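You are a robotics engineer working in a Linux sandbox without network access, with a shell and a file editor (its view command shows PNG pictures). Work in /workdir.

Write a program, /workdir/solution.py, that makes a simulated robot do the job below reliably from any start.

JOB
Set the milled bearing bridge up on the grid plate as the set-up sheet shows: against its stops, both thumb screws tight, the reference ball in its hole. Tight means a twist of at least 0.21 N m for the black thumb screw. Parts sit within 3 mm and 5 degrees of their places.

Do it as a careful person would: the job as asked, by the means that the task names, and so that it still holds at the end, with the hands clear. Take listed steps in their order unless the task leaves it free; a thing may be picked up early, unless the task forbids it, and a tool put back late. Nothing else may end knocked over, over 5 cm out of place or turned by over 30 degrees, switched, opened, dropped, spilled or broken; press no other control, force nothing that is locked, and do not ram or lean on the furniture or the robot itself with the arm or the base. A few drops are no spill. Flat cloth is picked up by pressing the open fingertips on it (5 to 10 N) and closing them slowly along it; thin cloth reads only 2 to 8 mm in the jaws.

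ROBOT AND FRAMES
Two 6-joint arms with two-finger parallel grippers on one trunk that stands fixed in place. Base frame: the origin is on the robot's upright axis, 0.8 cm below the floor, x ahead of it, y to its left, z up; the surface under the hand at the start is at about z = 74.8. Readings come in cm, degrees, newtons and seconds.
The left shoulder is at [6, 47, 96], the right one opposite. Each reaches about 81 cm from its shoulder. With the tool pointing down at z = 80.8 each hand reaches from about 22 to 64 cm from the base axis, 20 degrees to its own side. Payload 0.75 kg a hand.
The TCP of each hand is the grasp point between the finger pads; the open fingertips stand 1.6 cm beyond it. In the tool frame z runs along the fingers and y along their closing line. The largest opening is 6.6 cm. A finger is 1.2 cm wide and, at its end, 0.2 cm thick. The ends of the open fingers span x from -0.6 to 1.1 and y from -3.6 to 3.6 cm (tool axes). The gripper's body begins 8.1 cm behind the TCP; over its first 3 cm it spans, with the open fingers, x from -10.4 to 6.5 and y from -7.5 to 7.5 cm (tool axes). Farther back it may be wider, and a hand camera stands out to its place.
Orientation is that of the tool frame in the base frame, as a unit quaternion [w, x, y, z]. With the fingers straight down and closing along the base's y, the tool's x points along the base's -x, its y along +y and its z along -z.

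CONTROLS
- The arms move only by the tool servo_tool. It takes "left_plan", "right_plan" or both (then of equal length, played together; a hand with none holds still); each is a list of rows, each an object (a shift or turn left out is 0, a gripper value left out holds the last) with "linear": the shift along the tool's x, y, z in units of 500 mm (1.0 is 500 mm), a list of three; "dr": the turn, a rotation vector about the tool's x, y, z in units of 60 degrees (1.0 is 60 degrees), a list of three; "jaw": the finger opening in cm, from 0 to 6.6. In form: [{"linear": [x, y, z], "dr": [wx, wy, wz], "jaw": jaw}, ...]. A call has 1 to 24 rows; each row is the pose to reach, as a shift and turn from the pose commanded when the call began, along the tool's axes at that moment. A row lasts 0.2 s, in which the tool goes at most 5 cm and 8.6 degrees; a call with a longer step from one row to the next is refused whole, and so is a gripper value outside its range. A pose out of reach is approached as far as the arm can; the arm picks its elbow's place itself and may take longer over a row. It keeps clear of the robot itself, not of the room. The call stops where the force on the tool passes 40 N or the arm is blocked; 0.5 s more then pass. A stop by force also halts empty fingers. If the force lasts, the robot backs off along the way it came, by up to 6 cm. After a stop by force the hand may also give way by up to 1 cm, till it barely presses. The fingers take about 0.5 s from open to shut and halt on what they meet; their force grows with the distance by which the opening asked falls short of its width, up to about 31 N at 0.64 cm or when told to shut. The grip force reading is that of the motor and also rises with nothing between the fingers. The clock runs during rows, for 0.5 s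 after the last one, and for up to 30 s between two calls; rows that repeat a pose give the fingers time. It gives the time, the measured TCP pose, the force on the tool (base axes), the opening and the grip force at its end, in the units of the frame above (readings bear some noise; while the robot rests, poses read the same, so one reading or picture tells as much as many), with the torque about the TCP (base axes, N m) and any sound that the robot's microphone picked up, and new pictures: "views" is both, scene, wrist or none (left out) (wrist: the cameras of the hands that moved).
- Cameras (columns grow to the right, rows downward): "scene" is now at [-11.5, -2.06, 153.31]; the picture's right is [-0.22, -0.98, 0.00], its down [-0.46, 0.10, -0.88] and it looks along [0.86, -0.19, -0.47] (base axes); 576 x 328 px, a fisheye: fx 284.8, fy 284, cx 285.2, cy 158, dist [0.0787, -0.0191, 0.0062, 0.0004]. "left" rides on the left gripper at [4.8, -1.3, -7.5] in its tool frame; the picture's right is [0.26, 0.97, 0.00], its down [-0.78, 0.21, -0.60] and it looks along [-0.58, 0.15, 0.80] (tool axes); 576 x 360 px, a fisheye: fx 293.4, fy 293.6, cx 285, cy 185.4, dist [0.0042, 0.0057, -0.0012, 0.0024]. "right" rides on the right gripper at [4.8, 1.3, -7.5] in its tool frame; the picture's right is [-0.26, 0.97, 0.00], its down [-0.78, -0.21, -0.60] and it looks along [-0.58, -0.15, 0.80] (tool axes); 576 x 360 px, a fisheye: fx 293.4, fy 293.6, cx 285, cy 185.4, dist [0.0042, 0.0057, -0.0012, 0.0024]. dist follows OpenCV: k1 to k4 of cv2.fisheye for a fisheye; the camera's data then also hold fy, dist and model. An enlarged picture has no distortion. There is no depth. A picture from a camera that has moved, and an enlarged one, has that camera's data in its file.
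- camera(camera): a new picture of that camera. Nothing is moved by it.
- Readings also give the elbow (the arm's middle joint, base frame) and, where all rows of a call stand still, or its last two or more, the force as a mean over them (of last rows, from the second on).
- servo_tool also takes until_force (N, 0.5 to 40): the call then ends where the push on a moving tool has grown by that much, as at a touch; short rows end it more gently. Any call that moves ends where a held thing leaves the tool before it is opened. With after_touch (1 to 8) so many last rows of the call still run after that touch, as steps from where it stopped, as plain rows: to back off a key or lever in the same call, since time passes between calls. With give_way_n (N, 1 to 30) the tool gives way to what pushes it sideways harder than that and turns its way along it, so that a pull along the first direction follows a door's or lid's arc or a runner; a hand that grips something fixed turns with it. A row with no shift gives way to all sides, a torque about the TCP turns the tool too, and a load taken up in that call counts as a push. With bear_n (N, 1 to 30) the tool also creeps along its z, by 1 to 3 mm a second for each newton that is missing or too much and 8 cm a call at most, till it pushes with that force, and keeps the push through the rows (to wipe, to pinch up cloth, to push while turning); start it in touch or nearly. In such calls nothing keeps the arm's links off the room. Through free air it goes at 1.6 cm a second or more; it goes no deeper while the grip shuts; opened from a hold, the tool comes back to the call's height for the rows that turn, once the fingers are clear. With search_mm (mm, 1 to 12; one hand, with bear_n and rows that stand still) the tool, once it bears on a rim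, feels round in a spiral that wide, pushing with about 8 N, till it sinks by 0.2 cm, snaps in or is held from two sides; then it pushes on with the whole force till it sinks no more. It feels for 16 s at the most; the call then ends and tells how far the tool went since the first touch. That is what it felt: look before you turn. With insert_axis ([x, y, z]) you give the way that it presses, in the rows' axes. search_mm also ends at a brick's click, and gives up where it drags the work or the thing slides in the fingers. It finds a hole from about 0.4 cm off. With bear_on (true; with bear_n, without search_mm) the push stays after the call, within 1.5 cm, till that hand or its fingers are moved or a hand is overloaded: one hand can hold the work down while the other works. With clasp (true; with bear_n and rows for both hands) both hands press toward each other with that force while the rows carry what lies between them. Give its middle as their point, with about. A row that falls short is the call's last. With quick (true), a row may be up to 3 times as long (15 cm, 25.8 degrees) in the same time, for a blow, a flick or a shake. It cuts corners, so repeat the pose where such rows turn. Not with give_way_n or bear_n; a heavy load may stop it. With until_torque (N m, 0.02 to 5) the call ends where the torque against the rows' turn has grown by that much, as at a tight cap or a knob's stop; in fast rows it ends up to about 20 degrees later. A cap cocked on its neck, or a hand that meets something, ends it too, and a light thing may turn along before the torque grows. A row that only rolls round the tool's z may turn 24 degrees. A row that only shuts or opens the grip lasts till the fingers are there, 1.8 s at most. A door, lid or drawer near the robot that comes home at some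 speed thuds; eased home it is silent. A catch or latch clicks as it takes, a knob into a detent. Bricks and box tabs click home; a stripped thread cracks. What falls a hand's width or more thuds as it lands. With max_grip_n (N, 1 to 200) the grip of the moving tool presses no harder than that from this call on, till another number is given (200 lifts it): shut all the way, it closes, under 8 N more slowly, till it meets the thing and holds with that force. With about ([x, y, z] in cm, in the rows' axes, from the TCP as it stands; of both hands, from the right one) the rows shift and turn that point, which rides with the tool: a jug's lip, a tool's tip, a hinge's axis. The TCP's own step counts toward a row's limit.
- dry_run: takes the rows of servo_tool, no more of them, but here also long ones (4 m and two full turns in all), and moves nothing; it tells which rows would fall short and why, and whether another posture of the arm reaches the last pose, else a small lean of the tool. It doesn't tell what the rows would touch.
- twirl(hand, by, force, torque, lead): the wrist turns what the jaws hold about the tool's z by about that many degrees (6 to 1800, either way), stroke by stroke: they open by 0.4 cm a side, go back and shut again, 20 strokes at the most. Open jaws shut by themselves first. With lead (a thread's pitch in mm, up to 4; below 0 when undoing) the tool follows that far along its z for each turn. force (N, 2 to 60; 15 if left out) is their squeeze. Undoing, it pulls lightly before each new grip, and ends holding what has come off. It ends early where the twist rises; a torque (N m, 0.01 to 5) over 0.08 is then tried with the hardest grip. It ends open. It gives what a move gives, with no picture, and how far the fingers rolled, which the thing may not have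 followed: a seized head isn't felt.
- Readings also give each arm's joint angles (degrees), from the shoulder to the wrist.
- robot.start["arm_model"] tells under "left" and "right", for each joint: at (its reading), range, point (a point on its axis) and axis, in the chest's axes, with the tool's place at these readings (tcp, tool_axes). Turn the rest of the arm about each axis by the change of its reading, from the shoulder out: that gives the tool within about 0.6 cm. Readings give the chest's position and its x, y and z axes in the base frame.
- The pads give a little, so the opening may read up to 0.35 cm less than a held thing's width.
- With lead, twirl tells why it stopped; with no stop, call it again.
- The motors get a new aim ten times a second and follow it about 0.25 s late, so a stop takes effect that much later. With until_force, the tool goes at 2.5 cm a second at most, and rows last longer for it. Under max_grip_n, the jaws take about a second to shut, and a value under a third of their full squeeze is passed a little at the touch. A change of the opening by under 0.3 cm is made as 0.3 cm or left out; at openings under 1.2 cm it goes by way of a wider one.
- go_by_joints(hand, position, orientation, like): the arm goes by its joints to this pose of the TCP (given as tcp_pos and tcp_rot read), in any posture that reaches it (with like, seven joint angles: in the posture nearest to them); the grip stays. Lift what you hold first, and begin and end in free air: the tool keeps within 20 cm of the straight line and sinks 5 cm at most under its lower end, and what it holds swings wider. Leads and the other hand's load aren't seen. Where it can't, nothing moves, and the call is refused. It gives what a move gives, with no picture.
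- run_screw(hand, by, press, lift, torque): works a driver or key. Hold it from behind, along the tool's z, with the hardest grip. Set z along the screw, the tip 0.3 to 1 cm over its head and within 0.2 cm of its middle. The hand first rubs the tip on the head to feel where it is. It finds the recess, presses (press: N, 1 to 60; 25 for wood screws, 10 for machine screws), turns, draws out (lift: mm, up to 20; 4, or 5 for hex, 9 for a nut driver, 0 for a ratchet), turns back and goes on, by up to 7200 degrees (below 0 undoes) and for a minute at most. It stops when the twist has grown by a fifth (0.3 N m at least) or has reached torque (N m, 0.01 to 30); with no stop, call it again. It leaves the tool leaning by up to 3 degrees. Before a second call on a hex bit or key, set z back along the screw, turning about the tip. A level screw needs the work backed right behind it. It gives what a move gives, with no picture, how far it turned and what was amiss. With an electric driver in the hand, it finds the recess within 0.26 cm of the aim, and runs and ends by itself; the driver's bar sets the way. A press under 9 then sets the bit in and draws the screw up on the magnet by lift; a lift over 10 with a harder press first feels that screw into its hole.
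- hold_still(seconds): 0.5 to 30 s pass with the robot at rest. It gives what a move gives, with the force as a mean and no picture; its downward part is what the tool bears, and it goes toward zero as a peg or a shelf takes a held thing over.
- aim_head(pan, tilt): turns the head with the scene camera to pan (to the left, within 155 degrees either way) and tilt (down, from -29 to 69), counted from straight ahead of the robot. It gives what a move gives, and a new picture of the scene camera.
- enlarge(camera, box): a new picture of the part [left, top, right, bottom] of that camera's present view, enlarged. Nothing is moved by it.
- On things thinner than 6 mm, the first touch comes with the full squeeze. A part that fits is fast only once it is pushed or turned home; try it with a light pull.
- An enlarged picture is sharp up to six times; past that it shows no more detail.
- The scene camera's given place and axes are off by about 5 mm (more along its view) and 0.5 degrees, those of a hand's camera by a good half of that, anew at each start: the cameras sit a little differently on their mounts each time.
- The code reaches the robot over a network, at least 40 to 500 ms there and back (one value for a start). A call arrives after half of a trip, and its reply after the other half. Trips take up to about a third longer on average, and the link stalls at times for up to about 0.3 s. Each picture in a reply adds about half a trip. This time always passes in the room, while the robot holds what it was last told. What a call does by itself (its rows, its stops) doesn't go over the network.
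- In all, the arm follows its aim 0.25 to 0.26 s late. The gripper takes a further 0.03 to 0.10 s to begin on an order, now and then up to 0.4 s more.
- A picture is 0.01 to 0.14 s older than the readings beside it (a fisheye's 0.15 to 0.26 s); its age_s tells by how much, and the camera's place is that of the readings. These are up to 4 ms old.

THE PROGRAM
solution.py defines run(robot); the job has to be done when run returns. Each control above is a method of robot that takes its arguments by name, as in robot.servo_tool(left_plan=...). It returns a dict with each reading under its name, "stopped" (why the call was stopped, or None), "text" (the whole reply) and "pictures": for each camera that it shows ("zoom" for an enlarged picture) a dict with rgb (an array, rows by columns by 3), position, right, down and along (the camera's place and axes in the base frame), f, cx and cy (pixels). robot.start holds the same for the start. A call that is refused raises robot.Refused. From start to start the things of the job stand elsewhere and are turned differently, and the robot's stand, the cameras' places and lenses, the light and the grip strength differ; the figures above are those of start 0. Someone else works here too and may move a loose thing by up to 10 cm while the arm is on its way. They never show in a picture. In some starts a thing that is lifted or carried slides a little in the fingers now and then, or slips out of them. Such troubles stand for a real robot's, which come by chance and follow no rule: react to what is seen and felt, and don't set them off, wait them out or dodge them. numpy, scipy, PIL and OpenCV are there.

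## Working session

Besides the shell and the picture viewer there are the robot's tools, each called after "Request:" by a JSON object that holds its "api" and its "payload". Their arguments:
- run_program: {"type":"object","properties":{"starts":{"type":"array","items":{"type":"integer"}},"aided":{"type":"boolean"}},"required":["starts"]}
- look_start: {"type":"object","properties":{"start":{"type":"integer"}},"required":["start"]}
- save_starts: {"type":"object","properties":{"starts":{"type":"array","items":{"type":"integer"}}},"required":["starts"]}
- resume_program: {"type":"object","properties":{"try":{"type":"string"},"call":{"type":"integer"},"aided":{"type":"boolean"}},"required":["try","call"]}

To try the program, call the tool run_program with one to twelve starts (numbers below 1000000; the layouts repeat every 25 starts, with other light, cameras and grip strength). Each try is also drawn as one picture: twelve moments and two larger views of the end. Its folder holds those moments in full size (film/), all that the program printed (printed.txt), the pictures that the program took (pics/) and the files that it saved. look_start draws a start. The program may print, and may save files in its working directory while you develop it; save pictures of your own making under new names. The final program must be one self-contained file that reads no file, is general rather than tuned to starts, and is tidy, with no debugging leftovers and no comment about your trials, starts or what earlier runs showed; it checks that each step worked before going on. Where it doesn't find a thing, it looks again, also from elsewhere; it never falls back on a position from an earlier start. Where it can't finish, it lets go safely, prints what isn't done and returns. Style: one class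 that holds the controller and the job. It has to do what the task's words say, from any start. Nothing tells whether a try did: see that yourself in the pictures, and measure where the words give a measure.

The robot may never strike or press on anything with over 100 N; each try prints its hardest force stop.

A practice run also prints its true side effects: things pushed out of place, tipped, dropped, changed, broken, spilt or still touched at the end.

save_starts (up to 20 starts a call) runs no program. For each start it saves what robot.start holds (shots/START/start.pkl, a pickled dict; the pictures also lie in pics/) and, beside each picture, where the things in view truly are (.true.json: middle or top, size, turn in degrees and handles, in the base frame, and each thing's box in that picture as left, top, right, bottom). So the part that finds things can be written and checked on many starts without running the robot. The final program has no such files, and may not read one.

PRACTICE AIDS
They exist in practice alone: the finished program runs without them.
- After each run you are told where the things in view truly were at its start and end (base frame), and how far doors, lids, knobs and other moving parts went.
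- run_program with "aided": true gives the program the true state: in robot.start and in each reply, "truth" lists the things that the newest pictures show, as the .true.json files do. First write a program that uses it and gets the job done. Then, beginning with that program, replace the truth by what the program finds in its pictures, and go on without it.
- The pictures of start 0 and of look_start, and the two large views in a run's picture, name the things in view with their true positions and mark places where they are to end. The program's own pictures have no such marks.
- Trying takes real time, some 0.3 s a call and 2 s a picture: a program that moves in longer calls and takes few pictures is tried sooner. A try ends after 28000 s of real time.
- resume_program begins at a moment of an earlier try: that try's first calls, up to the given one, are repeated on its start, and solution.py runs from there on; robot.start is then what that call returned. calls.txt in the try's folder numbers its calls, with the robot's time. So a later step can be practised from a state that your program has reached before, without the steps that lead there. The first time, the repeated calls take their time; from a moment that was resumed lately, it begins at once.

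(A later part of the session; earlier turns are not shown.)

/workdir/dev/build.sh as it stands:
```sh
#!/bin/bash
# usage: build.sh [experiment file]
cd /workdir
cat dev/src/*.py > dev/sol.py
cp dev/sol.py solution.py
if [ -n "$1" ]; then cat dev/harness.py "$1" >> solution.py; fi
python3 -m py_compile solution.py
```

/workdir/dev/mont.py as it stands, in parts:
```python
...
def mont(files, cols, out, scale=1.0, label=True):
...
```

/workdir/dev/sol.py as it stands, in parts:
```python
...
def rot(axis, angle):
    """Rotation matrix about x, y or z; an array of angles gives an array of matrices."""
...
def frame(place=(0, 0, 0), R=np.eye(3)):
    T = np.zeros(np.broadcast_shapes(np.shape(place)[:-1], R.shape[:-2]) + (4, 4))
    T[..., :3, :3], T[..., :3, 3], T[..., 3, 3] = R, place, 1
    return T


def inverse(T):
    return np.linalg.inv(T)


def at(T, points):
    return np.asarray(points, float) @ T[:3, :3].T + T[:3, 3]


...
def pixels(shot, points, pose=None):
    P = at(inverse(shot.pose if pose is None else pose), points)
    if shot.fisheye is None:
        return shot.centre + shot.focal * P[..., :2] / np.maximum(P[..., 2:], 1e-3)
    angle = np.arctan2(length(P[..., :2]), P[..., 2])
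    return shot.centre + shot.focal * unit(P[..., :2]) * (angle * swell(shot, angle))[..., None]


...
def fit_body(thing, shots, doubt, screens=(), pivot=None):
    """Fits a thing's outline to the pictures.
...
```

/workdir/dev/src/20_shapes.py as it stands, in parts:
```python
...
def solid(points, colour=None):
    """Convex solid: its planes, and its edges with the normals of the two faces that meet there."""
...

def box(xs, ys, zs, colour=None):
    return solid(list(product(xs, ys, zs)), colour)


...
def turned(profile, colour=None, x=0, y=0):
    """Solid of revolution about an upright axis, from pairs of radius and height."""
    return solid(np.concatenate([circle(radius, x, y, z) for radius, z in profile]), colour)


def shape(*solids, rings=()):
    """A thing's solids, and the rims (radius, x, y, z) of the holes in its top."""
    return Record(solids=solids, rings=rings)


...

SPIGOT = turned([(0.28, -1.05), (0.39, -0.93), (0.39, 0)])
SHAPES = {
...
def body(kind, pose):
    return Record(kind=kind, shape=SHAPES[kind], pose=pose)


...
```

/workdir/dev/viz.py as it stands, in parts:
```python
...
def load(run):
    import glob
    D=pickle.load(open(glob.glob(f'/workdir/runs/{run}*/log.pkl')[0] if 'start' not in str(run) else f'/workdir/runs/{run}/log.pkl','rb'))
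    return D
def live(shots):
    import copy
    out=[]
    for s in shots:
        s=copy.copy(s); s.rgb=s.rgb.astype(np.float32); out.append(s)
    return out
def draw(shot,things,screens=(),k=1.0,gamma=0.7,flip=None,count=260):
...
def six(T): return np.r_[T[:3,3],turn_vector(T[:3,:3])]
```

```bash
cd /workdir && cat dev/elib.py dev/viz.py dev/show.py dev/mont.py; echo ------; cat dev/e1.py; echo -----; cat dev/e3.py
```

```text
PARK=np.array([0,-30,118,0,90,0.])
def fingers(job,a): return Record(kind='fingers',shape=shape(*finger(1,a.gap),*finger(-1,a.gap)),pose=job.tool(a))
def grasp(h,depth,tilt,x=0,yaw=0): return frame([x,0,h],pointing(yaw,tilt))@frame([-.25,0,-depth])
def best_spin(job,a,P,G,lim=60):
    out=bearing(P[:3,3]-a.root[:3,3]); hs=np.arange(-lim,lim+1,5.)
    T=frame(P[:3,3],rot('z',out+hs)); c=np.minimum(comfort(job.joints(a,T@G)),comfort(job.joints(a,raised(T@G,8))))
    k=np.argmax(np.minimum(c,12)-0.02*abs(hs)); print('   spin',hs[k],'comfort',c[k],job.joints(a,T[k]@G)); return T[k]
def look(job,a,kind,P,doubt,tag,pivot=None):
    s=job.snap(a); s.screens=[fingers(job,a)]
    m=match_grid(s,*dark_spots(s),s.pose,(8,4,2)) if abs(P[0,3])<13 and abs(P[1,3])<9 else None
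    if m and m.used.sum()>=8:
        d=m.pose@inverse(s.pose); print('   grid',m.used.sum(),'%.2f'%m.error,'shift',at(d,P[:3,3])-P[:3,3],turn_vector(d[:3,:3]))
        a.fix=d@a.fix; s.pose=m.pose; P=d@P if a.held is not None else P
    z=job.zoom(s,at(P,np.concatenate([p.corners for p in SHAPES[kind].solids]))); s.screens=z.screens=[fingers(job,a)]
    f=fit_body(body(kind,P),[z],doubt,pivot=pivot); d=inverse(P)@f.pose
    print('   look',tag,kind,'pose',f.pose[:3,3],'d',d[:3,3],turn_vector(d[:3,:3]),'share %.2f'%f.share)
    keep(tag,job,shots=[s,z],kind=kind,prior=P,pose=f.pose); return f.pose
def jaws(job,a,jaw,**kw): job.play(a,[(a.aim,jaw)]*2,**kw)
def take(job,a,kind,P,G,opening,lift=1.6,spin=True):
    if spin: P=best_spin(job,a,P,G)
    job.swing(a,job.joints(a,raised(P@G,8)),jaw=opening)
    job.glide(a,raised(P@G,1.0)); state(job,a,'hover',raised(P@G,1.0))
    job.glide(a,P@G,pace=.3); state(job,a,'down',P@G); job.settle(a,P@G,[0,0,0],.05,.08); state(job,a,'settled',P@G)
    P=look(job,a,kind,P,[.15,.15,.15,0,0,0],'open')
    jaws(job,a,0); state(job,a,'shut',P@G)
    P=look(job,a,kind,P,[.1,.1,.1,2,2,0],'shut'); a.held=inverse(job.tool(a))@P
    T=raised(job.tool(a),lift); job.glide(a,T,pace=.3,free=False); state(job,a,'lifted',T)
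    T=raised(T,7); job.glide(a,T); state(job,a,'high',T)
    a.held=inverse(job.tool(a))@look(job,a,kind,job.tool(a)@a.held,[.15,.1,.15,2,5,0],'high',frame(G[:3,3]))
def put(job,a,kind,P,tip=-1.05,spin=True,release=True,deep=1.05):
    G=inverse(a.held)
    if spin: P=best_spin(job,a,P,G,30)
    job.swing(a,job.joints(a,raised(P@G,8)))
    job.glide(a,raised(P@G,deep+1)); pt=at(a.held,[0,0,tip]); state(job,a,'hover',raised(P@G,deep+1),pt)
    a.held=(lambda X: inverse(job.tool(a))@X)(look(job,a,kind,job.tool(a)@a.held,[.15,.1,.15,2,5,0],'hover',frame(G[:3,3]))); G=inverse(a.held); pt=at(a.held,[0,0,tip])
    T=raised(P@G,deep+.3); job.glide(a,T,pace=.3); state(job,a,'near',T,pt); job.settle(a,T,pt); state(job,a,'settled',T,pt)
    job.glide(a,P@G,pace=.2,free=False); state(job,a,'in',P@G,pt)
    aim=a.aim
    for F in (4,8,0):
        job.play(a,[(aim+job.yielding(a,pt,np.array([0,0,-F])),0)]*2); state(job,a,'push%d'%F,P@G,pt)
    look(job,a,kind,job.tool(a)@a.held,[.15,.1,.15,2,5,0],'in',frame(G[:3,3]))
    if release:
        jaws(job,a,a.gap+1.0); state(job,a,'open',P@G,pt); a.held=None
        job.glide(a,raised(job.tool(a),3)); look(job,a,kind,P,[.15,.15,.3,2,2,0],'after')
        job.glide(a,raised(job.tool(a),5))
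    return P
def truth(job,name):
    r=job.robot.last['truth']; r=r['things'] if isinstance(r,dict) else r
    for t in r:
        if name in t['name']: print('   TRUE',t['name'],at(job.base,t['centre']),{k:v for k,v in t.items() if k not in('name','centre','box','size')}); break
import sol, pickle, time, sys
from sol import *
from mont import mont
np.set_printoptions(suppress=True,linewidth=200,precision=3)
def load(run):
    import glob
    D=pickle.load(open(glob.glob(f'/workdir/runs/{run}*/log.pkl')[0] if 'start' not in str(run) else f'/workdir/runs/{run}/log.pkl','rb'))
    return D
def live(shots):
    import copy
    out=[]
    for s in shots:
        s=copy.copy(s); s.rgb=s.rgb.astype(np.float32); out.append(s)
    return out
def draw(shot,things,screens=(),k=1.0,gamma=0.7,flip=None,count=260):
    im=(255*(shot.rgb[...,::-1]/255.)**gamma).astype(np.uint8)
    im=cv2.resize(im,None,fx=k,fy=k,interpolation=cv2.INTER_CUBIC)
    for t in things:
        line=trace(t,shot,[s for s in screens if s is not t],count)
        if len(line.spots)==0: continue
        o,f=edge_offsets(line,2)
        for p,g in zip(line.spots,f&(abs(o)<1.5*(0.4+0.008*line.scale))):
            cv2.circle(im,tuple((((p+.5)*k-.5)*16).astype(int).tolist()),14,(0,255,0) if g else (255,0,255),-1,cv2.LINE_AA,4)
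    if flip or (flip is None and shot.camera!='scene'): im=im[::-1,::-1].copy()
    return im
def six(T): return np.r_[T[:3,3],turn_vector(T[:3,:3])]
from viz import *
D=load(sys.argv[1]); K=[k for k in D['keep'] if 'pose' in k]
sel=eval(sys.argv[2]) if len(sys.argv)>2 else range(len(K))
which=int(sys.argv[3]) if len(sys.argv)>3 else -1
sc=float(sys.argv[4]) if len(sys.argv)>4 else 0.66
ims=[]
for i in sel:
    k=K[i]; s=live(k['shots'])[which]; im=draw(s,[body(k['kind'],k['pose'])],k.get('screens',()),k=sc,count=120)
    cv2.putText(im,f"{i} #{k['n']} {k['tag']}",(3,14),0,0.5,(0,0,255),1); ims.append(im)
mont(ims,min(len(ims),int(1920/ims[0].shape[1])),'/tmp/m.png')
import sys, cv2, numpy as np
def mont(files, cols, out, scale=1.0, label=True):
    ims=[]
    for f in files:
        im=cv2.imread(f) if isinstance(f,str) else f
        if scale!=1: im=cv2.resize(im,None,fx=scale,fy=scale,interpolation=cv2.INTER_CUBIC if scale>1 else cv2.INTER_AREA)
        if label and isinstance(f,str): cv2.putText(im,f[-32:],(3,12),0,0.4,(0,0,255),1)
        ims.append(im)
    h=max(i.shape[0] for i in ims); w=max(i.shape[1] for i in ims)
    rows=(len(ims)+cols-1)//cols
    M=np.zeros((rows*h,cols*w,3),np.uint8)
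    for k,i in enumerate(ims):
        M[(k//cols)*h:(k//cols)*h+i.shape[0],(k%cols)*w:(k%cols)*w+i.shape[1]]=i
    cv2.imwrite(out,M)
if __name__=='__main__':
    mont(sys.argv[4:],int(sys.argv[1]),sys.argv[3],float(sys.argv[2]))
------
def run(robot):
    job=SetUp(Logged(robot))
    try:
        job.base=inverse(frame([57.1,-3.4,75.3],rot('z',-83)))
        L,R=job.arms
        PARK=np.array([0,-30,118,0,90,0.])
        for a in job.arms: job.jump(a,PARK)
        for a in job.arms:
            job.learn_arm(a)
            print(a.offset,a.flex,(a.root@inverse(job.base@frame(a.shoulder)))[:3,3],a.mount[:3,3])
            job.swing(a,PARK)
        checkpoint(job,'cal')
        for a,pts in ((L,[(-21.4,1.2,3),(-25.6,-3.6,1),(-29.8,-3.6,2)]),(R,[(23.4,-0.1,2.5),(34.8,-0.2,4.5),(30.2,-13.2,-0.5)])):
            for p in pts:
                out=bearing(np.array(p)-a.root[:3,3])
                for sw,tilt in ((-40,25),(40,25),(0,-15)):
                    Rr=pointing(out+sw,tilt)
                    T=frame(np.array(p)-at(frame(R=Rr)@a.mount,[0,-2,15]),Rr); T[2,3]=max(T[2,3],9)
                    q=job.joints(a,T)
                    if comfort(q)<0: print('skip',p,sw); continue
                    job.swing(a,q); state(job,a,'view',T)
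                    s=job.snap(a); z=job.zoom(s,np.array(p)+np.array(list(product((-1,1),repeat=3)))*(2.5 if p[2]>0 else 4))
                    keep('view',job,shots=[s,z],p=p)
            job.swing(a,PARK)
    except Exception: traceback.print_exc(); print(traceback.format_exc())
    dump(job)
-----
PARK=np.array([0,-30,118,0,90,0.])
def fingers(job,a): return Record(kind='fingers',shape=shape(*finger(1,a.gap),*finger(-1,a.gap)),pose=job.tool(a))
def grasp(h,depth,tilt,x=0,yaw=0): return frame([x,0,h],pointing(yaw,tilt))@frame([-.25,0,-depth])
def best_spin(job,a,P,G,lim=60):
    out=bearing(P[:3,3]-a.root[:3,3]); hs=np.arange(-lim,lim+1,5.)
    T=frame(P[:3,3],rot('z',out+hs)); c=np.minimum(comfort(job.joints(a,T@G)),comfort(job.joints(a,raised(T@G,8))))
    k=np.argmax(np.minimum(c,12)-0.02*abs(hs)); print('   spin',hs[k],'comfort',c[k],job.joints(a,T[k]@G)); return T[k]
def look(job,a,kind,P,doubt,tag,pivot=None):
    s=job.snap(a); s.screens=[fingers(job,a)]
    m=match_grid(s,*dark_spots(s),s.pose,(8,4,2)) if abs(P[0,3])<13 and abs(P[1,3])<9 else None
    if m and m.used.sum()>=8:
        d=m.pose@inverse(s.pose); print('   grid',m.used.sum(),'%.2f'%m.error,'shift',at(d,P[:3,3])-P[:3,3],turn_vector(d[:3,:3]))
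        a.fix=d@a.fix; s.pose=m.pose; P=d@P if a.held is not None else P
    z=job.zoom(s,at(P,np.concatenate([p.corners for p in SHAPES[kind].solids]))); s.screens=z.screens=[fingers(job,a)]
    f=fit_body(body(kind,P),[z],doubt,pivot=pivot); d=inverse(P)@f.pose
    print('   look',tag,kind,'pose',f.pose[:3,3],'d',d[:3,3],turn_vector(d[:3,:3]),'share %.2f'%f.share)
    keep(tag,job,shots=[s,z],kind=kind,prior=P,pose=f.pose); return f.pose
def jaws(job,a,jaw,**kw): job.play(a,[(a.aim,jaw)]*2,**kw)
def take(job,a,kind,P,G,opening,lift=1.6,spin=True):
    if spin: P=best_spin(job,a,P,G)
    job.swing(a,job.joints(a,raised(P@G,8)),jaw=opening)
    job.glide(a,raised(P@G,1.0)); state(job,a,'hover',raised(P@G,1.0))
    job.glide(a,P@G,pace=.3); state(job,a,'down',P@G); job.settle(a,P@G,[0,0,0],.05,.08); state(job,a,'settled',P@G)
    P=look(job,a,kind,P,[.15,.15,.15,0,0,0],'open')
    jaws(job,a,0); state(job,a,'shut',P@G)
    P=look(job,a,kind,P,[.1,.1,.1,2,2,0],'shut'); a.held=inverse(job.tool(a))@P
    T=raised(job.tool(a),lift); job.glide(a,T,pace=.3,free=False); state(job,a,'lifted',T)
    T=raised(T,7); job.glide(a,T); state(job,a,'high',T)
    a.held=inverse(job.tool(a))@look(job,a,kind,job.tool(a)@a.held,[.15,.1,.15,2,5,0],'high',frame(G[:3,3]))
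def put(job,a,kind,P,tip=-1.05,spin=True,release=True,deep=1.05):
    G=inverse(a.held)
    if spin: P=best_spin(job,a,P,G,30)
    job.swing(a,job.joints(a,raised(P@G,8)))
    job.glide(a,raised(P@G,deep+1)); pt=at(a.held,[0,0,tip]); state(job,a,'hover',raised(P@G,deep+1),pt)
    a.held=(lambda X: inverse(job.tool(a))@X)(look(job,a,kind,job.tool(a)@a.held,[.15,.1,.15,2,5,0],'hover',frame(G[:3,3]))); G=inverse(a.held); pt=at(a.held,[0,0,tip])
    T=raised(P@G,deep+.3); job.glide(a,T,pace=.3); state(job,a,'near',T,pt); job.settle(a,T,pt); state(job,a,'settled',T,pt)
    job.glide(a,P@G,pace=.2,free=False); state(job,a,'in',P@G,pt)
    aim=a.aim
    for F in (4,8,0):
        job.play(a,[(aim+job.yielding(a,pt,np.array([0,0,-F])),0)]*2); state(job,a,'push%d'%F,P@G,pt)
    look(job,a,kind,job.tool(a)@a.held,[.15,.1,.15,2,5,0],'in',frame(G[:3,3]))
    if release:
        jaws(job,a,a.gap+1.0); state(job,a,'open',P@G,pt); a.held=None
        job.glide(a,raised(job.tool(a),3)); look(job,a,kind,P,[.15,.15,.3,2,2,0],'after')
        job.glide(a,raised(job.tool(a),5))
    return P
def truth(job,name):
    r=job.robot.last['truth']; r=r['things'] if isinstance(r,dict) else r
    for t in r:
        if name in t['name']: print('   TRUE',t['name'],at(job.base,t['centre']),{k:v for k,v in t.items() if k not in('name','centre','box','size')}); break
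def run(robot):
    job=restore(robot,'/workdir/runs/010_start1/cp_cal.pkl'); L,R=job.arms
    try:
        take(job,R,'clamp',frame([21.4,.26,-.27]),grasp(3.9,.7,10,2.8,180),3.4,spin=False)
        put(job,R,'clamp',frame([20,-20,-1.15],rot('z',-20)@rot('y',38)),tip=0,spin=False,deep=0); truth(job,'clamp')
        take(job,R,'screw',frame([35.1,.3,3.6]),grasp(1.2,.2,30),4.2)
        P=put(job,R,'screw',frame(HOLES['G3']+[0,0,4.8]),tip=-5,release=False,deep=0.2)
        a=R; G=inverse(a.held); pt=at(a.held,[0,0,1.2]); P=frame(np.r_[HOLES['G3'][:2],(job.tool(a)@a.held)[2,3]],P[:3,:3]); G=grasp(1.2,.2,30)
        checkpoint(job,'screw')
        def arc(a0,a1): return job.joints(a,P@frame(R=rot('z',np.linspace(a0,a1,int(abs(a1-a0)/6)+2)[1:]))@G)
        now=0
        for k in range(16):
            push=job.yielding(a,pt,np.array([0,0,-3.]))
            rows=[(a.aim,0)]+[(q+push,j) for q,j in job.rows_along(a,arc(now,-40),a.q,0)]
            job.play(a,rows); state(job,a,'turned %d'%k,P@frame(R=rot('z',-40))@G,pt)
            job.play(a,[(a.aim-push,0),(a.aim-push,3.8)])
            job.drive(a,arc(-40,20)); now=20
            if k%3==0:
                Q=look(job,a,'screw',P,[.1,.1,.2,2,2,0],'turn'); P[2,3]=Q[2,3]; truth(job,'screw')
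    except Exception: print(traceback.format_exc())
    dump(job)
```

```bash
cd /workdir && ls shots/1 shots/1/pics runs/010_start1 runs/010_start1/pics | head -100; cat shots/1/pics/000_scene.true.json | head -c 5000
```

```text
runs/010_start1:
calls.txt
cp_cal.pkl
film
film.png
log.pkl
pics
printed.txt
solution.py

runs/010_start1/pics:
000_left.json
000_left.png
000_right.json
000_right.png
000_scene.json
000_scene.png
006_left.json
006_left.png
009_left.json
009_left.png
012_left.json
012_left.png
014_left.json
014_left.png
017_left.json
017_left.png
020_left.json
020_left.png
023_left.json
023_left.png
030_right.json
030_right.png
033_right.json
033_right.png
036_right.json
036_right.png
038_right.json
038_right.png
041_right.json
041_right.png
044_right.json
044_right.png
046_right.json
046_right.png
052_left.json
052_left.png
053_zoom.json
053_zoom.png
056_left.json
056_left.png
057_zoom.json
057_zoom.png
060_left.json
060_left.png
061_zoom.json
061_zoom.png
064_left.json
064_left.png
065_zoom.json
065_zoom.png
067_left.json
067_left.png
068_zoom.json
068_zoom.png
071_left.json
071_left.png
072_zoom.json
072_zoom.png
074_left.json
074_left.png
075_zoom.json
075_zoom.png
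078_left.json
078_left.png
079_zoom.json
079_zoom.png
083_right.json
083_right.png
084_zoom.json
084_zoom.png
087_right.json
087_right.png
088_zoom.json
088_zoom.png
090_right.json
090_right.png
091_zoom.json
091_zoom.png
094_right.json
094_right.png
095_zoom.json
095_zoom.png
097_right.json
097_right.png
098_zoom.json
098_zoom.png
101_right.json
101_right.png
102_zoom.json
{"time_s": 0.0, "things": [{"name": "blue support", "centre": [49.4, 29.9, 75.6], "size": [1.6, 1.6, 3.1], "yaw": -83.0, "tilt": 0, "foot_top_z": [74.1, 77.2]}, {"name": "red stop pin", "centre": [49.9, 25.8, 76.6], "size": [1.2, 1.2, 5.1], "yaw": -83.0, "tilt": 0, "foot_top_z": [74.0, 79.1]}, {"name": "blue support", "centre": [50.5, 21.6, 75.6], "size": [1.6, 1.6, 3.1], "yaw": -83.0, "tilt": 0, "foot_top_z": [74.1, 77.2]}, {"name": "red stop pin", "centre": [54.2, 30.5, 76.6], "size": [1.2, 1.2, 5.1], "yaw": -83.0, "tilt": 0, "foot_top_z": [74.0, 79.1]}, {"name": "blue support", "centre": [54.7, 26.4, 75.6], "size": [1.6, 1.6, 3.1], "yaw": -83.0, "tilt": 0, "foot_top_z": [74.1, 77.2]}, {"name": "red stop pin", "centre": [55.2, 22.2, 76.6], "size": [1.2, 1.2, 5.1], "yaw": -83.0, "tilt": 0, "foot_top_z": [74.0, 79.1]}, {"name": "reference ball", "centre": [55.7, 18.0, 77.6], "size": [2.5, 2.5, 7.0], "yaw": -83.0, "tilt": 0, "foot_top_z": [74.1, 81.1], "box": [217, 229, 225, 244]}, {"name": "milled bearing bridge", "centre": [47.7, -35.0, 75.0], "size": [13.7, 5.8, 3.2], "yaw": -89.0, "tilt": 0, "foot_top_z": [73.4, 76.6], "box": [354, 245, 397, 265]}, {"name": "yellow clamp", "centre": [60.3, -26.6, 76.7], "size": [6.3, 2.0, 5.3], "yaw": -83.0, "tilt": 0, "foot_top_z": [74.1, 79.4], "box": [337, 218, 356, 232]}, {"name": "yellow clamp", "centre": [65.6, -25.9, 76.7], "size": [6.3, 2.0, 5.3], "yaw": -83.0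, "tilt": 0, "foot_top_z": [74.1, 79.4], "box": [333, 209, 351, 223]}, {"name": "black thumb screw", "centre": [61.7, -37.8, 77.5], "size": [2.8, 2.8, 6.9], "yaw": -83.0, "tilt": 0, "foot_top_z": [74.1, 81.0], "box": [371, 211, 380, 219]}, {"name": "black thumb screw", "centre": [67.0, -37.2, 77.5], "size": [2.8, 2.8, 6.9], "yaw": -83.0, "tilt": 0, "foot_top_z": [74.1, 81.0], "box": [366, 202, 374, 210]}, {"name": "set-up sheet", "centre": [76.9, 23.3, 86.6], "size": [42.0, 19.3, 26.5], "yaw": -83.0, "tilt": 0, "foot_top_z": [73.4, 99.9], "box": [155, 140, 270, 230]}]}
```

View /workdir/start0/pics/000_scene.png

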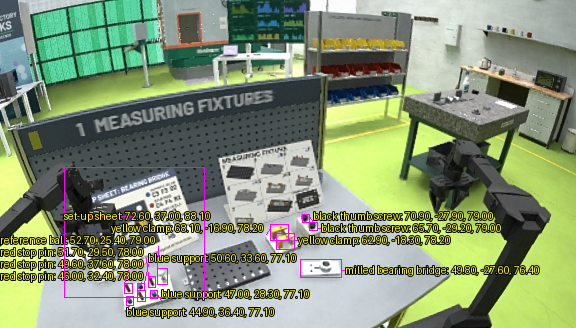

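```bash
cd /workdir && ls runs/006_start1/pics runs/009_start5/pics runs/008_start2/pics | tr '\n' ' '; python3 dev/mont.py 3 1.0 /tmp/m.png $(ls runs/006_start1/pics/*zoom.png | head -6)
```

```text
runs/006_start1/pics: 000_left.json 000_left.png 000_right.json 000_right.png 000_scene.json 000_scene.png 003_scene.json 003_scene.png 004_zoom.json 004_zoom.png 005_zoom.json 005_zoom.png 006_zoom.json 006_zoom.png 008_left.json 008_left.png 010_left.json 010_left.png 011_left.json 011_left.png 012_left.json 012_left.png 014_left.json 014_left.png 015_left.json 015_left.png 016_left.json 016_left.png 018_left.json 018_left.png 019_left.json 019_left.png 021_left.json 021_left.png 022_left.json 022_left.png 024_left.json 024_left.png 025_left.json 025_left.png 030_right.json 030_right.png 032_right.json 032_right.png 033_right.json 033_right.png 034_right.json 034_right.png 036_right.json 036_right.png 037_right.json 037_right.png 038_right.json 038_right.png 040_right.json 040_right.png 041_right.json 041_right.png 043_right.json 043_right.png 044_right.json 044_right.png 046_right.json 046_right.png 047_right.json 047_right.png 050_right.json 050_right.png 051_right.json 051_right.png 052_right.json 052_right.png 054_right.json 054_right.png 055_right.json 055_right.png 056_right.json 056_right.png 058_right.json 058_right.png 059_right.json 059_right.png 060_right.json 060_right.png 062_right.json 062_right.png 063_right.json 063_right.png 064_right.json 064_right.png 066_right.json 066_right.png 067_right.json 067_right.png 068_right.json 068_right.png 070_right.json 070_right.png 071_right.json 071_right.png 072_right.json 072_right.png 073_right.json 073_right.png 075_right.json 075_right.png 076_right.json 076_right.png 077_right.json 077_right.png 078_right.json 078_right.png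 080_right.json 080_right.png 081_right.json 081_right.png 082_right.json 082_right.png 083_right.json 083_right.png 085_right.json 085_right.png 086_right.json 086_right.png 087_right.json 087_right.png 088_right.json 088_right.png 090_right.json 090_right.png 091_right.json 091_right.png 092_right.json 092_right.png 093_right.json 093_right.png 095_right.json 095_right.png 096_right.json 096_right.png  runs/008_start2/pics: 000_left.json 000_left.png 000_right.json 000_right.png 000_scene.json 000_scene.png  runs/009_start5/pics: 000_left.json 000_left.png 000_right.json 000_right.png 000_scene.json 000_scene.png 002_right.json 002_right.png 004_right.json 004_right.png 007_right.json 007_right.png 009_right.json 009_right.png 012_right.json 012_right.png 014_right.json 014_right.png 015_scene.json 015_scene.png 016_zoom.json 016_zoom.png 
```

View /tmp/m.png

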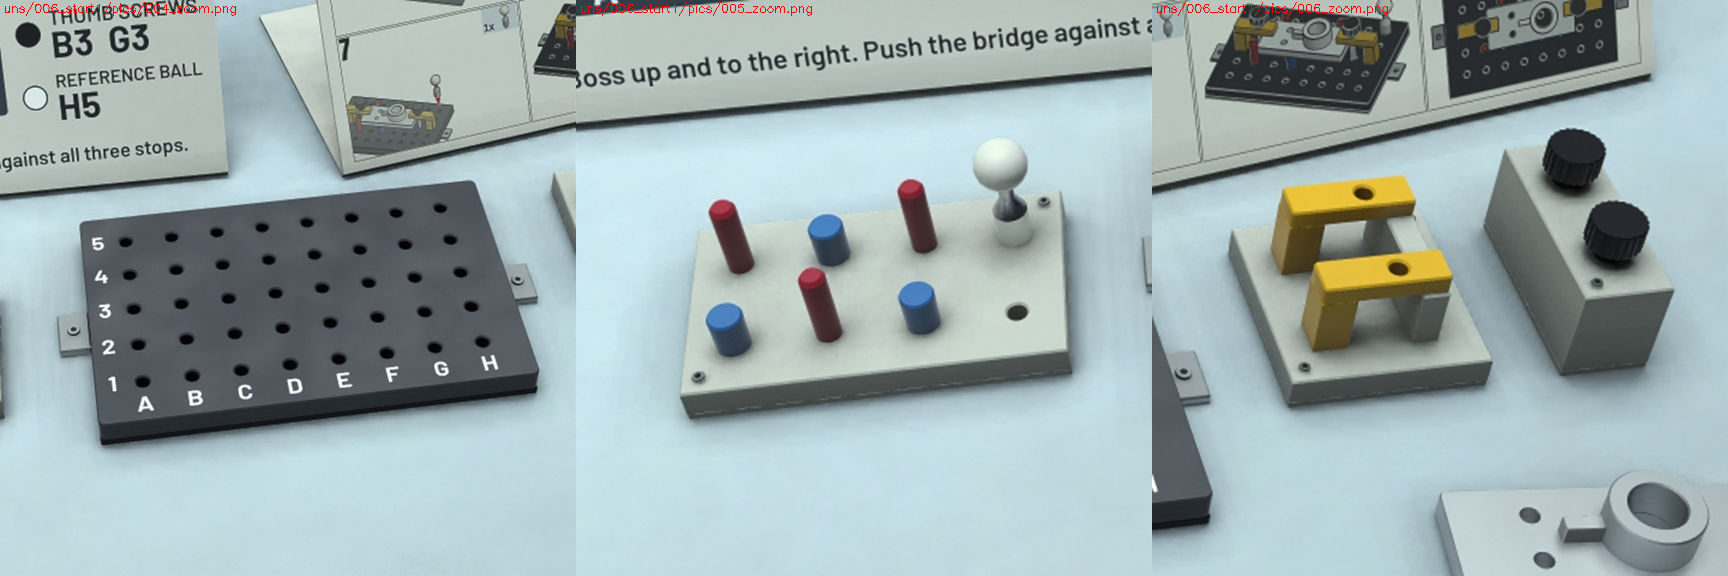

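```bash
cd /workdir && cat > dev/an7.py <<'EOF'
from viz import *
D=load('010'); K=D['keep']
print([(i,k['p']) for i,k in enumerate(K)])
ims=[]
for i,k in enumerate(K):
    s=live(k['shots'])[1]; im=draw(s,[],k=0.55); cv2.putText(im,str(i),(3,14),0,0.5,(0,0,255),1); ims.append(im)
mont(ims,6,'/tmp/m.png')
EOF
bash dev/build.sh; python3 dev/an7.py
```

```text
[(0, [-21.4, 1.2, 3]), (1, [-21.4, 1.2, 3]), (2, [-25.6, -3.6, 1]), (3, [-25.6, -3.6, 1]), (4, [-25.6, -3.6, 1]), (5, [-29.8, -3.6, 2]), (6, [-29.8, -3.6, 2]), (7, [-29.8, -3.6, 2]), (8, [23.4, -0.1, 2.5]), (9, [23.4, -0.1, 2.5]), (10, [34.8, -0.2, 4.5]), (11, [34.8, -0.2, 4.5]), (12, [30.2, -13.2, -0.5]), (13, [30.2, -13.2, -0.5]), (14, [30.2, -13.2, -0.5])]
```

View /tmp/m.png

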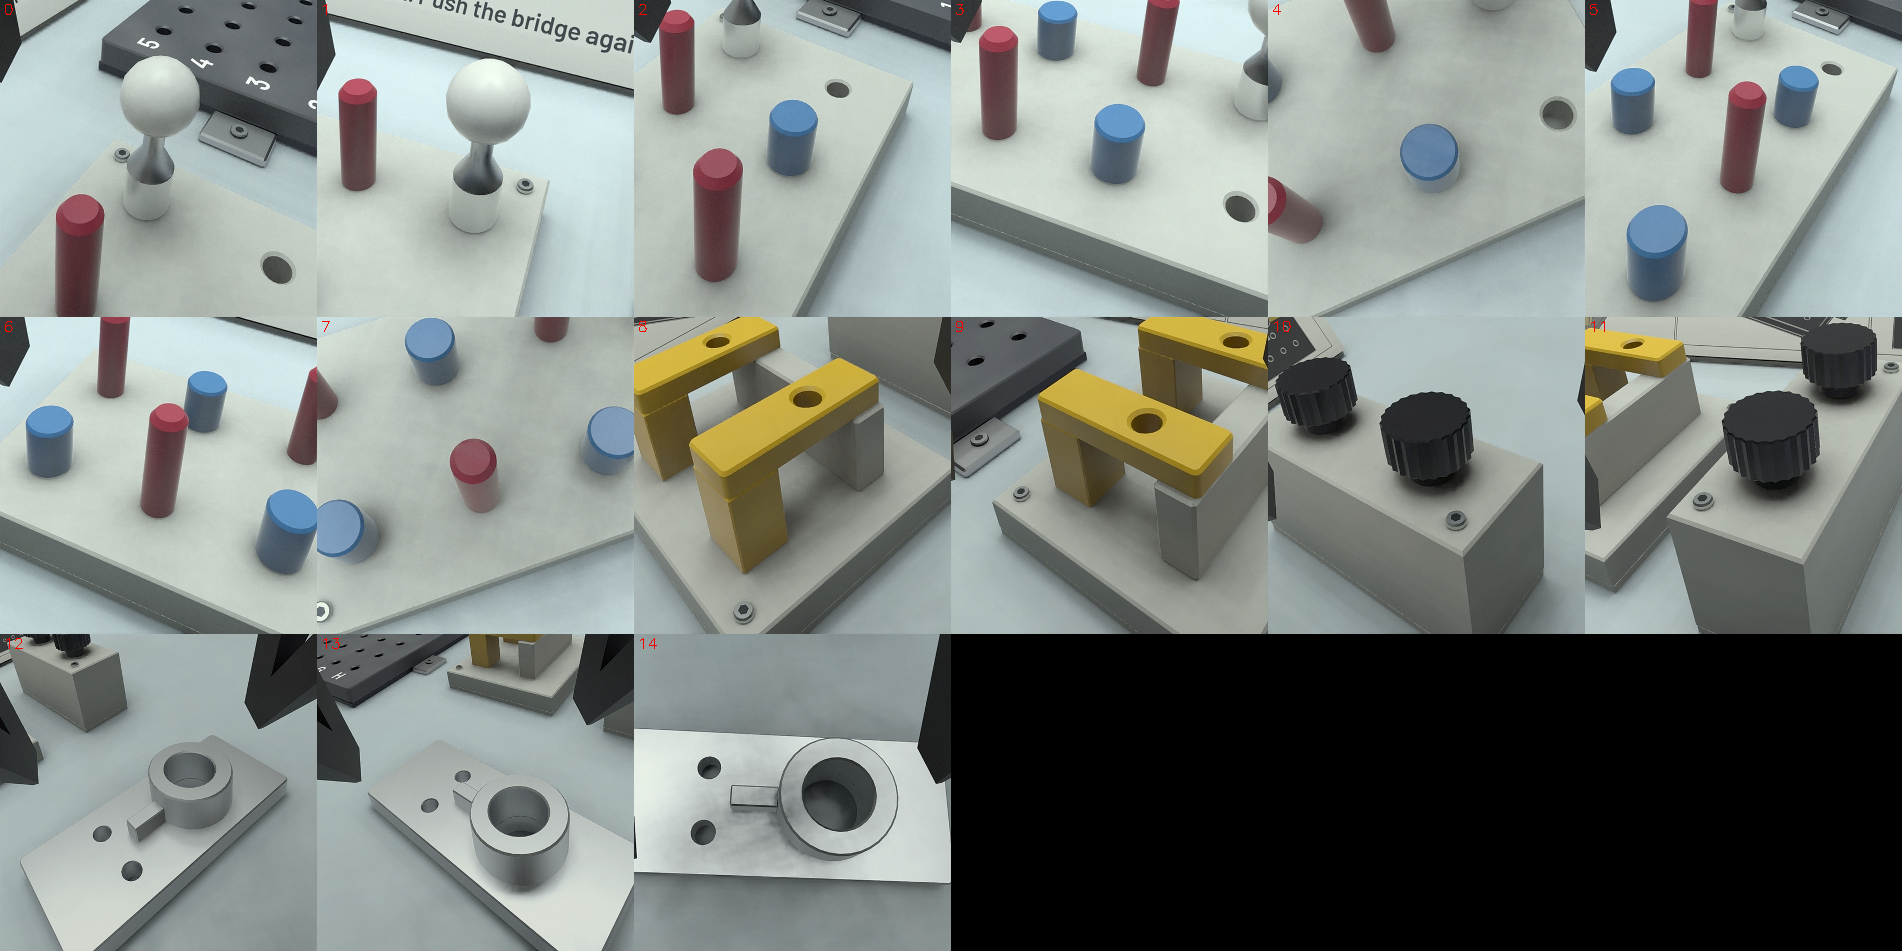

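```bash
cd /workdir && python3 - <<'EOF'
import re
p='dev/src/20_shapes.py'; s=open(p).read()
s=s.replace('''def box(xs, ys, zs, colour=None):
    return solid(list(product(xs, ys, zs)), colour)
''','''def box(xs, ys, zs, colour=None, bevel=0.0):
    corners = np.array(list(product(xs, ys, zs)), float)
    inward = np.sign(corners.mean(0) - corners) * bevel
    return solid(np.concatenate([corners + inward * way for way in 1 - np.eye(3)]), colour)
''')
a=s.index('SPIGOT ='); b=s.index('    "plate"')
s=s[:a]+'''SPIGOT = turned([(0.26, -1.1), (0.39, -0.95), (0.39, 0)])
SHAPES = {
    "support": shape(turned([(0.75, 0), (0.8, 0.05), (0.8, 1.85), (0.72, 2.0)], "blue"), SPIGOT),
    "pin": shape(turned([(0.55, 0), (0.6, 0.05), (0.6, 3.75), (0.45, 4.0)], "red"), SPIGOT),
    "ball": shape(turned([(1.25 * np.sin(a), 4.7 - 1.25 * np.cos(a)) for a in np.linspace(0.1, 3.04, 16)]),
                  turned([(0.8, 0), (0.8, 1.5), (0.35, 2.5)]), turned([(0.35, 2.5), (0.35, 3.6)]), SPIGOT),
    "clamp": shape(box((-0.9, 5.4), (-1, 1), (3.2, 4.2), "yellow", 0.1), box((-0.9, 0.9), (-1, 1), (0, 3.25), "yellow", 0.05),
                   SPIGOT, rings=[(0.45, 3, 0, 4.08), (0.58, 3, 0, 4.2)]),
    "screw": shape(turned([(1.3, 0.5), (1.38, 0.6), (1.38, 1.8), (1.3, 1.9)], "black"), turned([(0.8, 0), (0.8, 0.5)], "black"),
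                   turned([(0.26, -5.0), (0.39, -4.85), (0.39, 0)])),
    "bridge": shape(box((-6.85, 6.85), (-2.9, 2.9), (0, 1.2), bevel=0.04), turned([(2.1, 1.2), (2.1, 3.14), (2.04, 3.2)], x=2.2),
                    box((-1.6, 0.3), (-0.4, 0.4), (1.2, 2.1)),
                    rings=[(1.3, 2.2, 0, 3.2), (0.45, -2.9, 1.25, 1.2), (0.45, -2.9, -1.25, 1.2)]),
'''+s[b:]
open(p,'w').write(s)
EOF
cat > dev/an7.py <<'EOF'
from viz import *
D=load('010'); K=D['keep']
sets={'ball':([0,1],frame([-21.3,1.3,-.3])),'support':([2,3,4],frame([-25.5,-3.5,-.3])),'pin':([5,6,7],frame([-29.7,-3.5,-.3])),'clamp':([8,9],frame([21.3,.28,-.3])),'screw':([10,11],frame([35.1,.3,3.6])),'bridge':([12,13,14],frame([30.2,-13.2,-2.1],rot('z',-6.6)))}
ims=[]
for kind in sys.argv[1:]:
    idx,P=sets[kind]; shots=[live(K[i]['shots'])[1] for i in idx]
    f=fit_body(body(kind,P),shots,[.15,.15,.15,.5,.5,1 if kind in('clamp','bridge') else 0]); print(kind,six(f.pose),f.share)
    for s in shots[:2]:
        g=fit_body(body(kind,f.pose),[s],[.1,.1,.1,.3,.3,.5 if kind in('clamp','bridge') else 0]); print('   ',six(inverse(f.pose)@g.pose),g.share)
        k=2.2 if kind not in('clamp','bridge') else 1.6
        im=draw(s,[body(kind,g.pose)],k=k,flip=False,count=200)
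        p=pixels(s,at(g.pose,np.concatenate([x.corners[x.corners[:,2]>=0] for x in SHAPES[kind].solids])))*k
        lo=np.maximum(p.min(0)-15,0).astype(int); hi=(p.max(0)+15).astype(int)
        ims.append(im[lo[1]:hi[1],lo[0]:hi[0]][::-1,::-1].copy())
mont(ims,min(len(ims),1950//max(i.shape[1] for i in ims)),'/tmp/m.png')
EOF
bash dev/build.sh; python3 dev/an7.py ball support pin screw; cp /tmp/m.png /tmp/m1.png; python3 dev/an7.py clamp bridge
```

```text
ball [-21.29    1.36   -0.326   0.232   0.102   0.   ] 0.6472148541114059
    [ 0.15   0.059 -0.066  0.015 -0.123 -0.   ] 0.7914438502673797
    [-0.012  0.036 -0.044 -0.051  0.033  0.   ] 0.8526315789473684
support [-25.467  -3.499  -0.242  -0.096   0.056   0.   ] 0.699812382739212
    [ 0.07   0.04  -0.069 -0.013 -0.109  0.   ] 0.8894472361809045
    [-0.023  0.015 -0.099  0.057  0.051  0.   ] 0.8507462686567164
pin [-29.699  -3.541  -0.309  -0.165   0.289   0.   ] 0.7681992337164751
    [ 0.143  0.078 -0.104  0.117 -0.1    0.   ] 0.883177570093458
    [-0.016  0.057 -0.077 -0.002 -0.083  0.   ] 0.8790697674418605
screw [34.96   0.266  3.706 -0.109 -0.076  0.   ] 0.3730964467005076
    [-0.059 -0.048  0.071  0.085 -0.067 -0.   ] 0.4642857142857143
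    [ 0.057 -0.101  0.049  0.121  0.088 -0.   ] 0.45454545454545453
clamp [21.403  0.245 -0.197  0.49  -0.232  0.006] 0.755
    [-0.003 -0.008  0.012  0.065 -0.099  0.041] 0.8169014084507042
    [ 0.054 -0.035  0.055  0.093  0.174  0.004] 0.7540106951871658
bridge [ 30.291 -13.26   -2.017  -0.351  -0.489  -6.763] 0.5481832543443917
    [-0.017 -0.017  0.021 -0.053 -0.128 -0.143] 0.59375
    [-0.012  0.    -0.034 -0.039  0.133 -0.073] 0.5700483091787439
```

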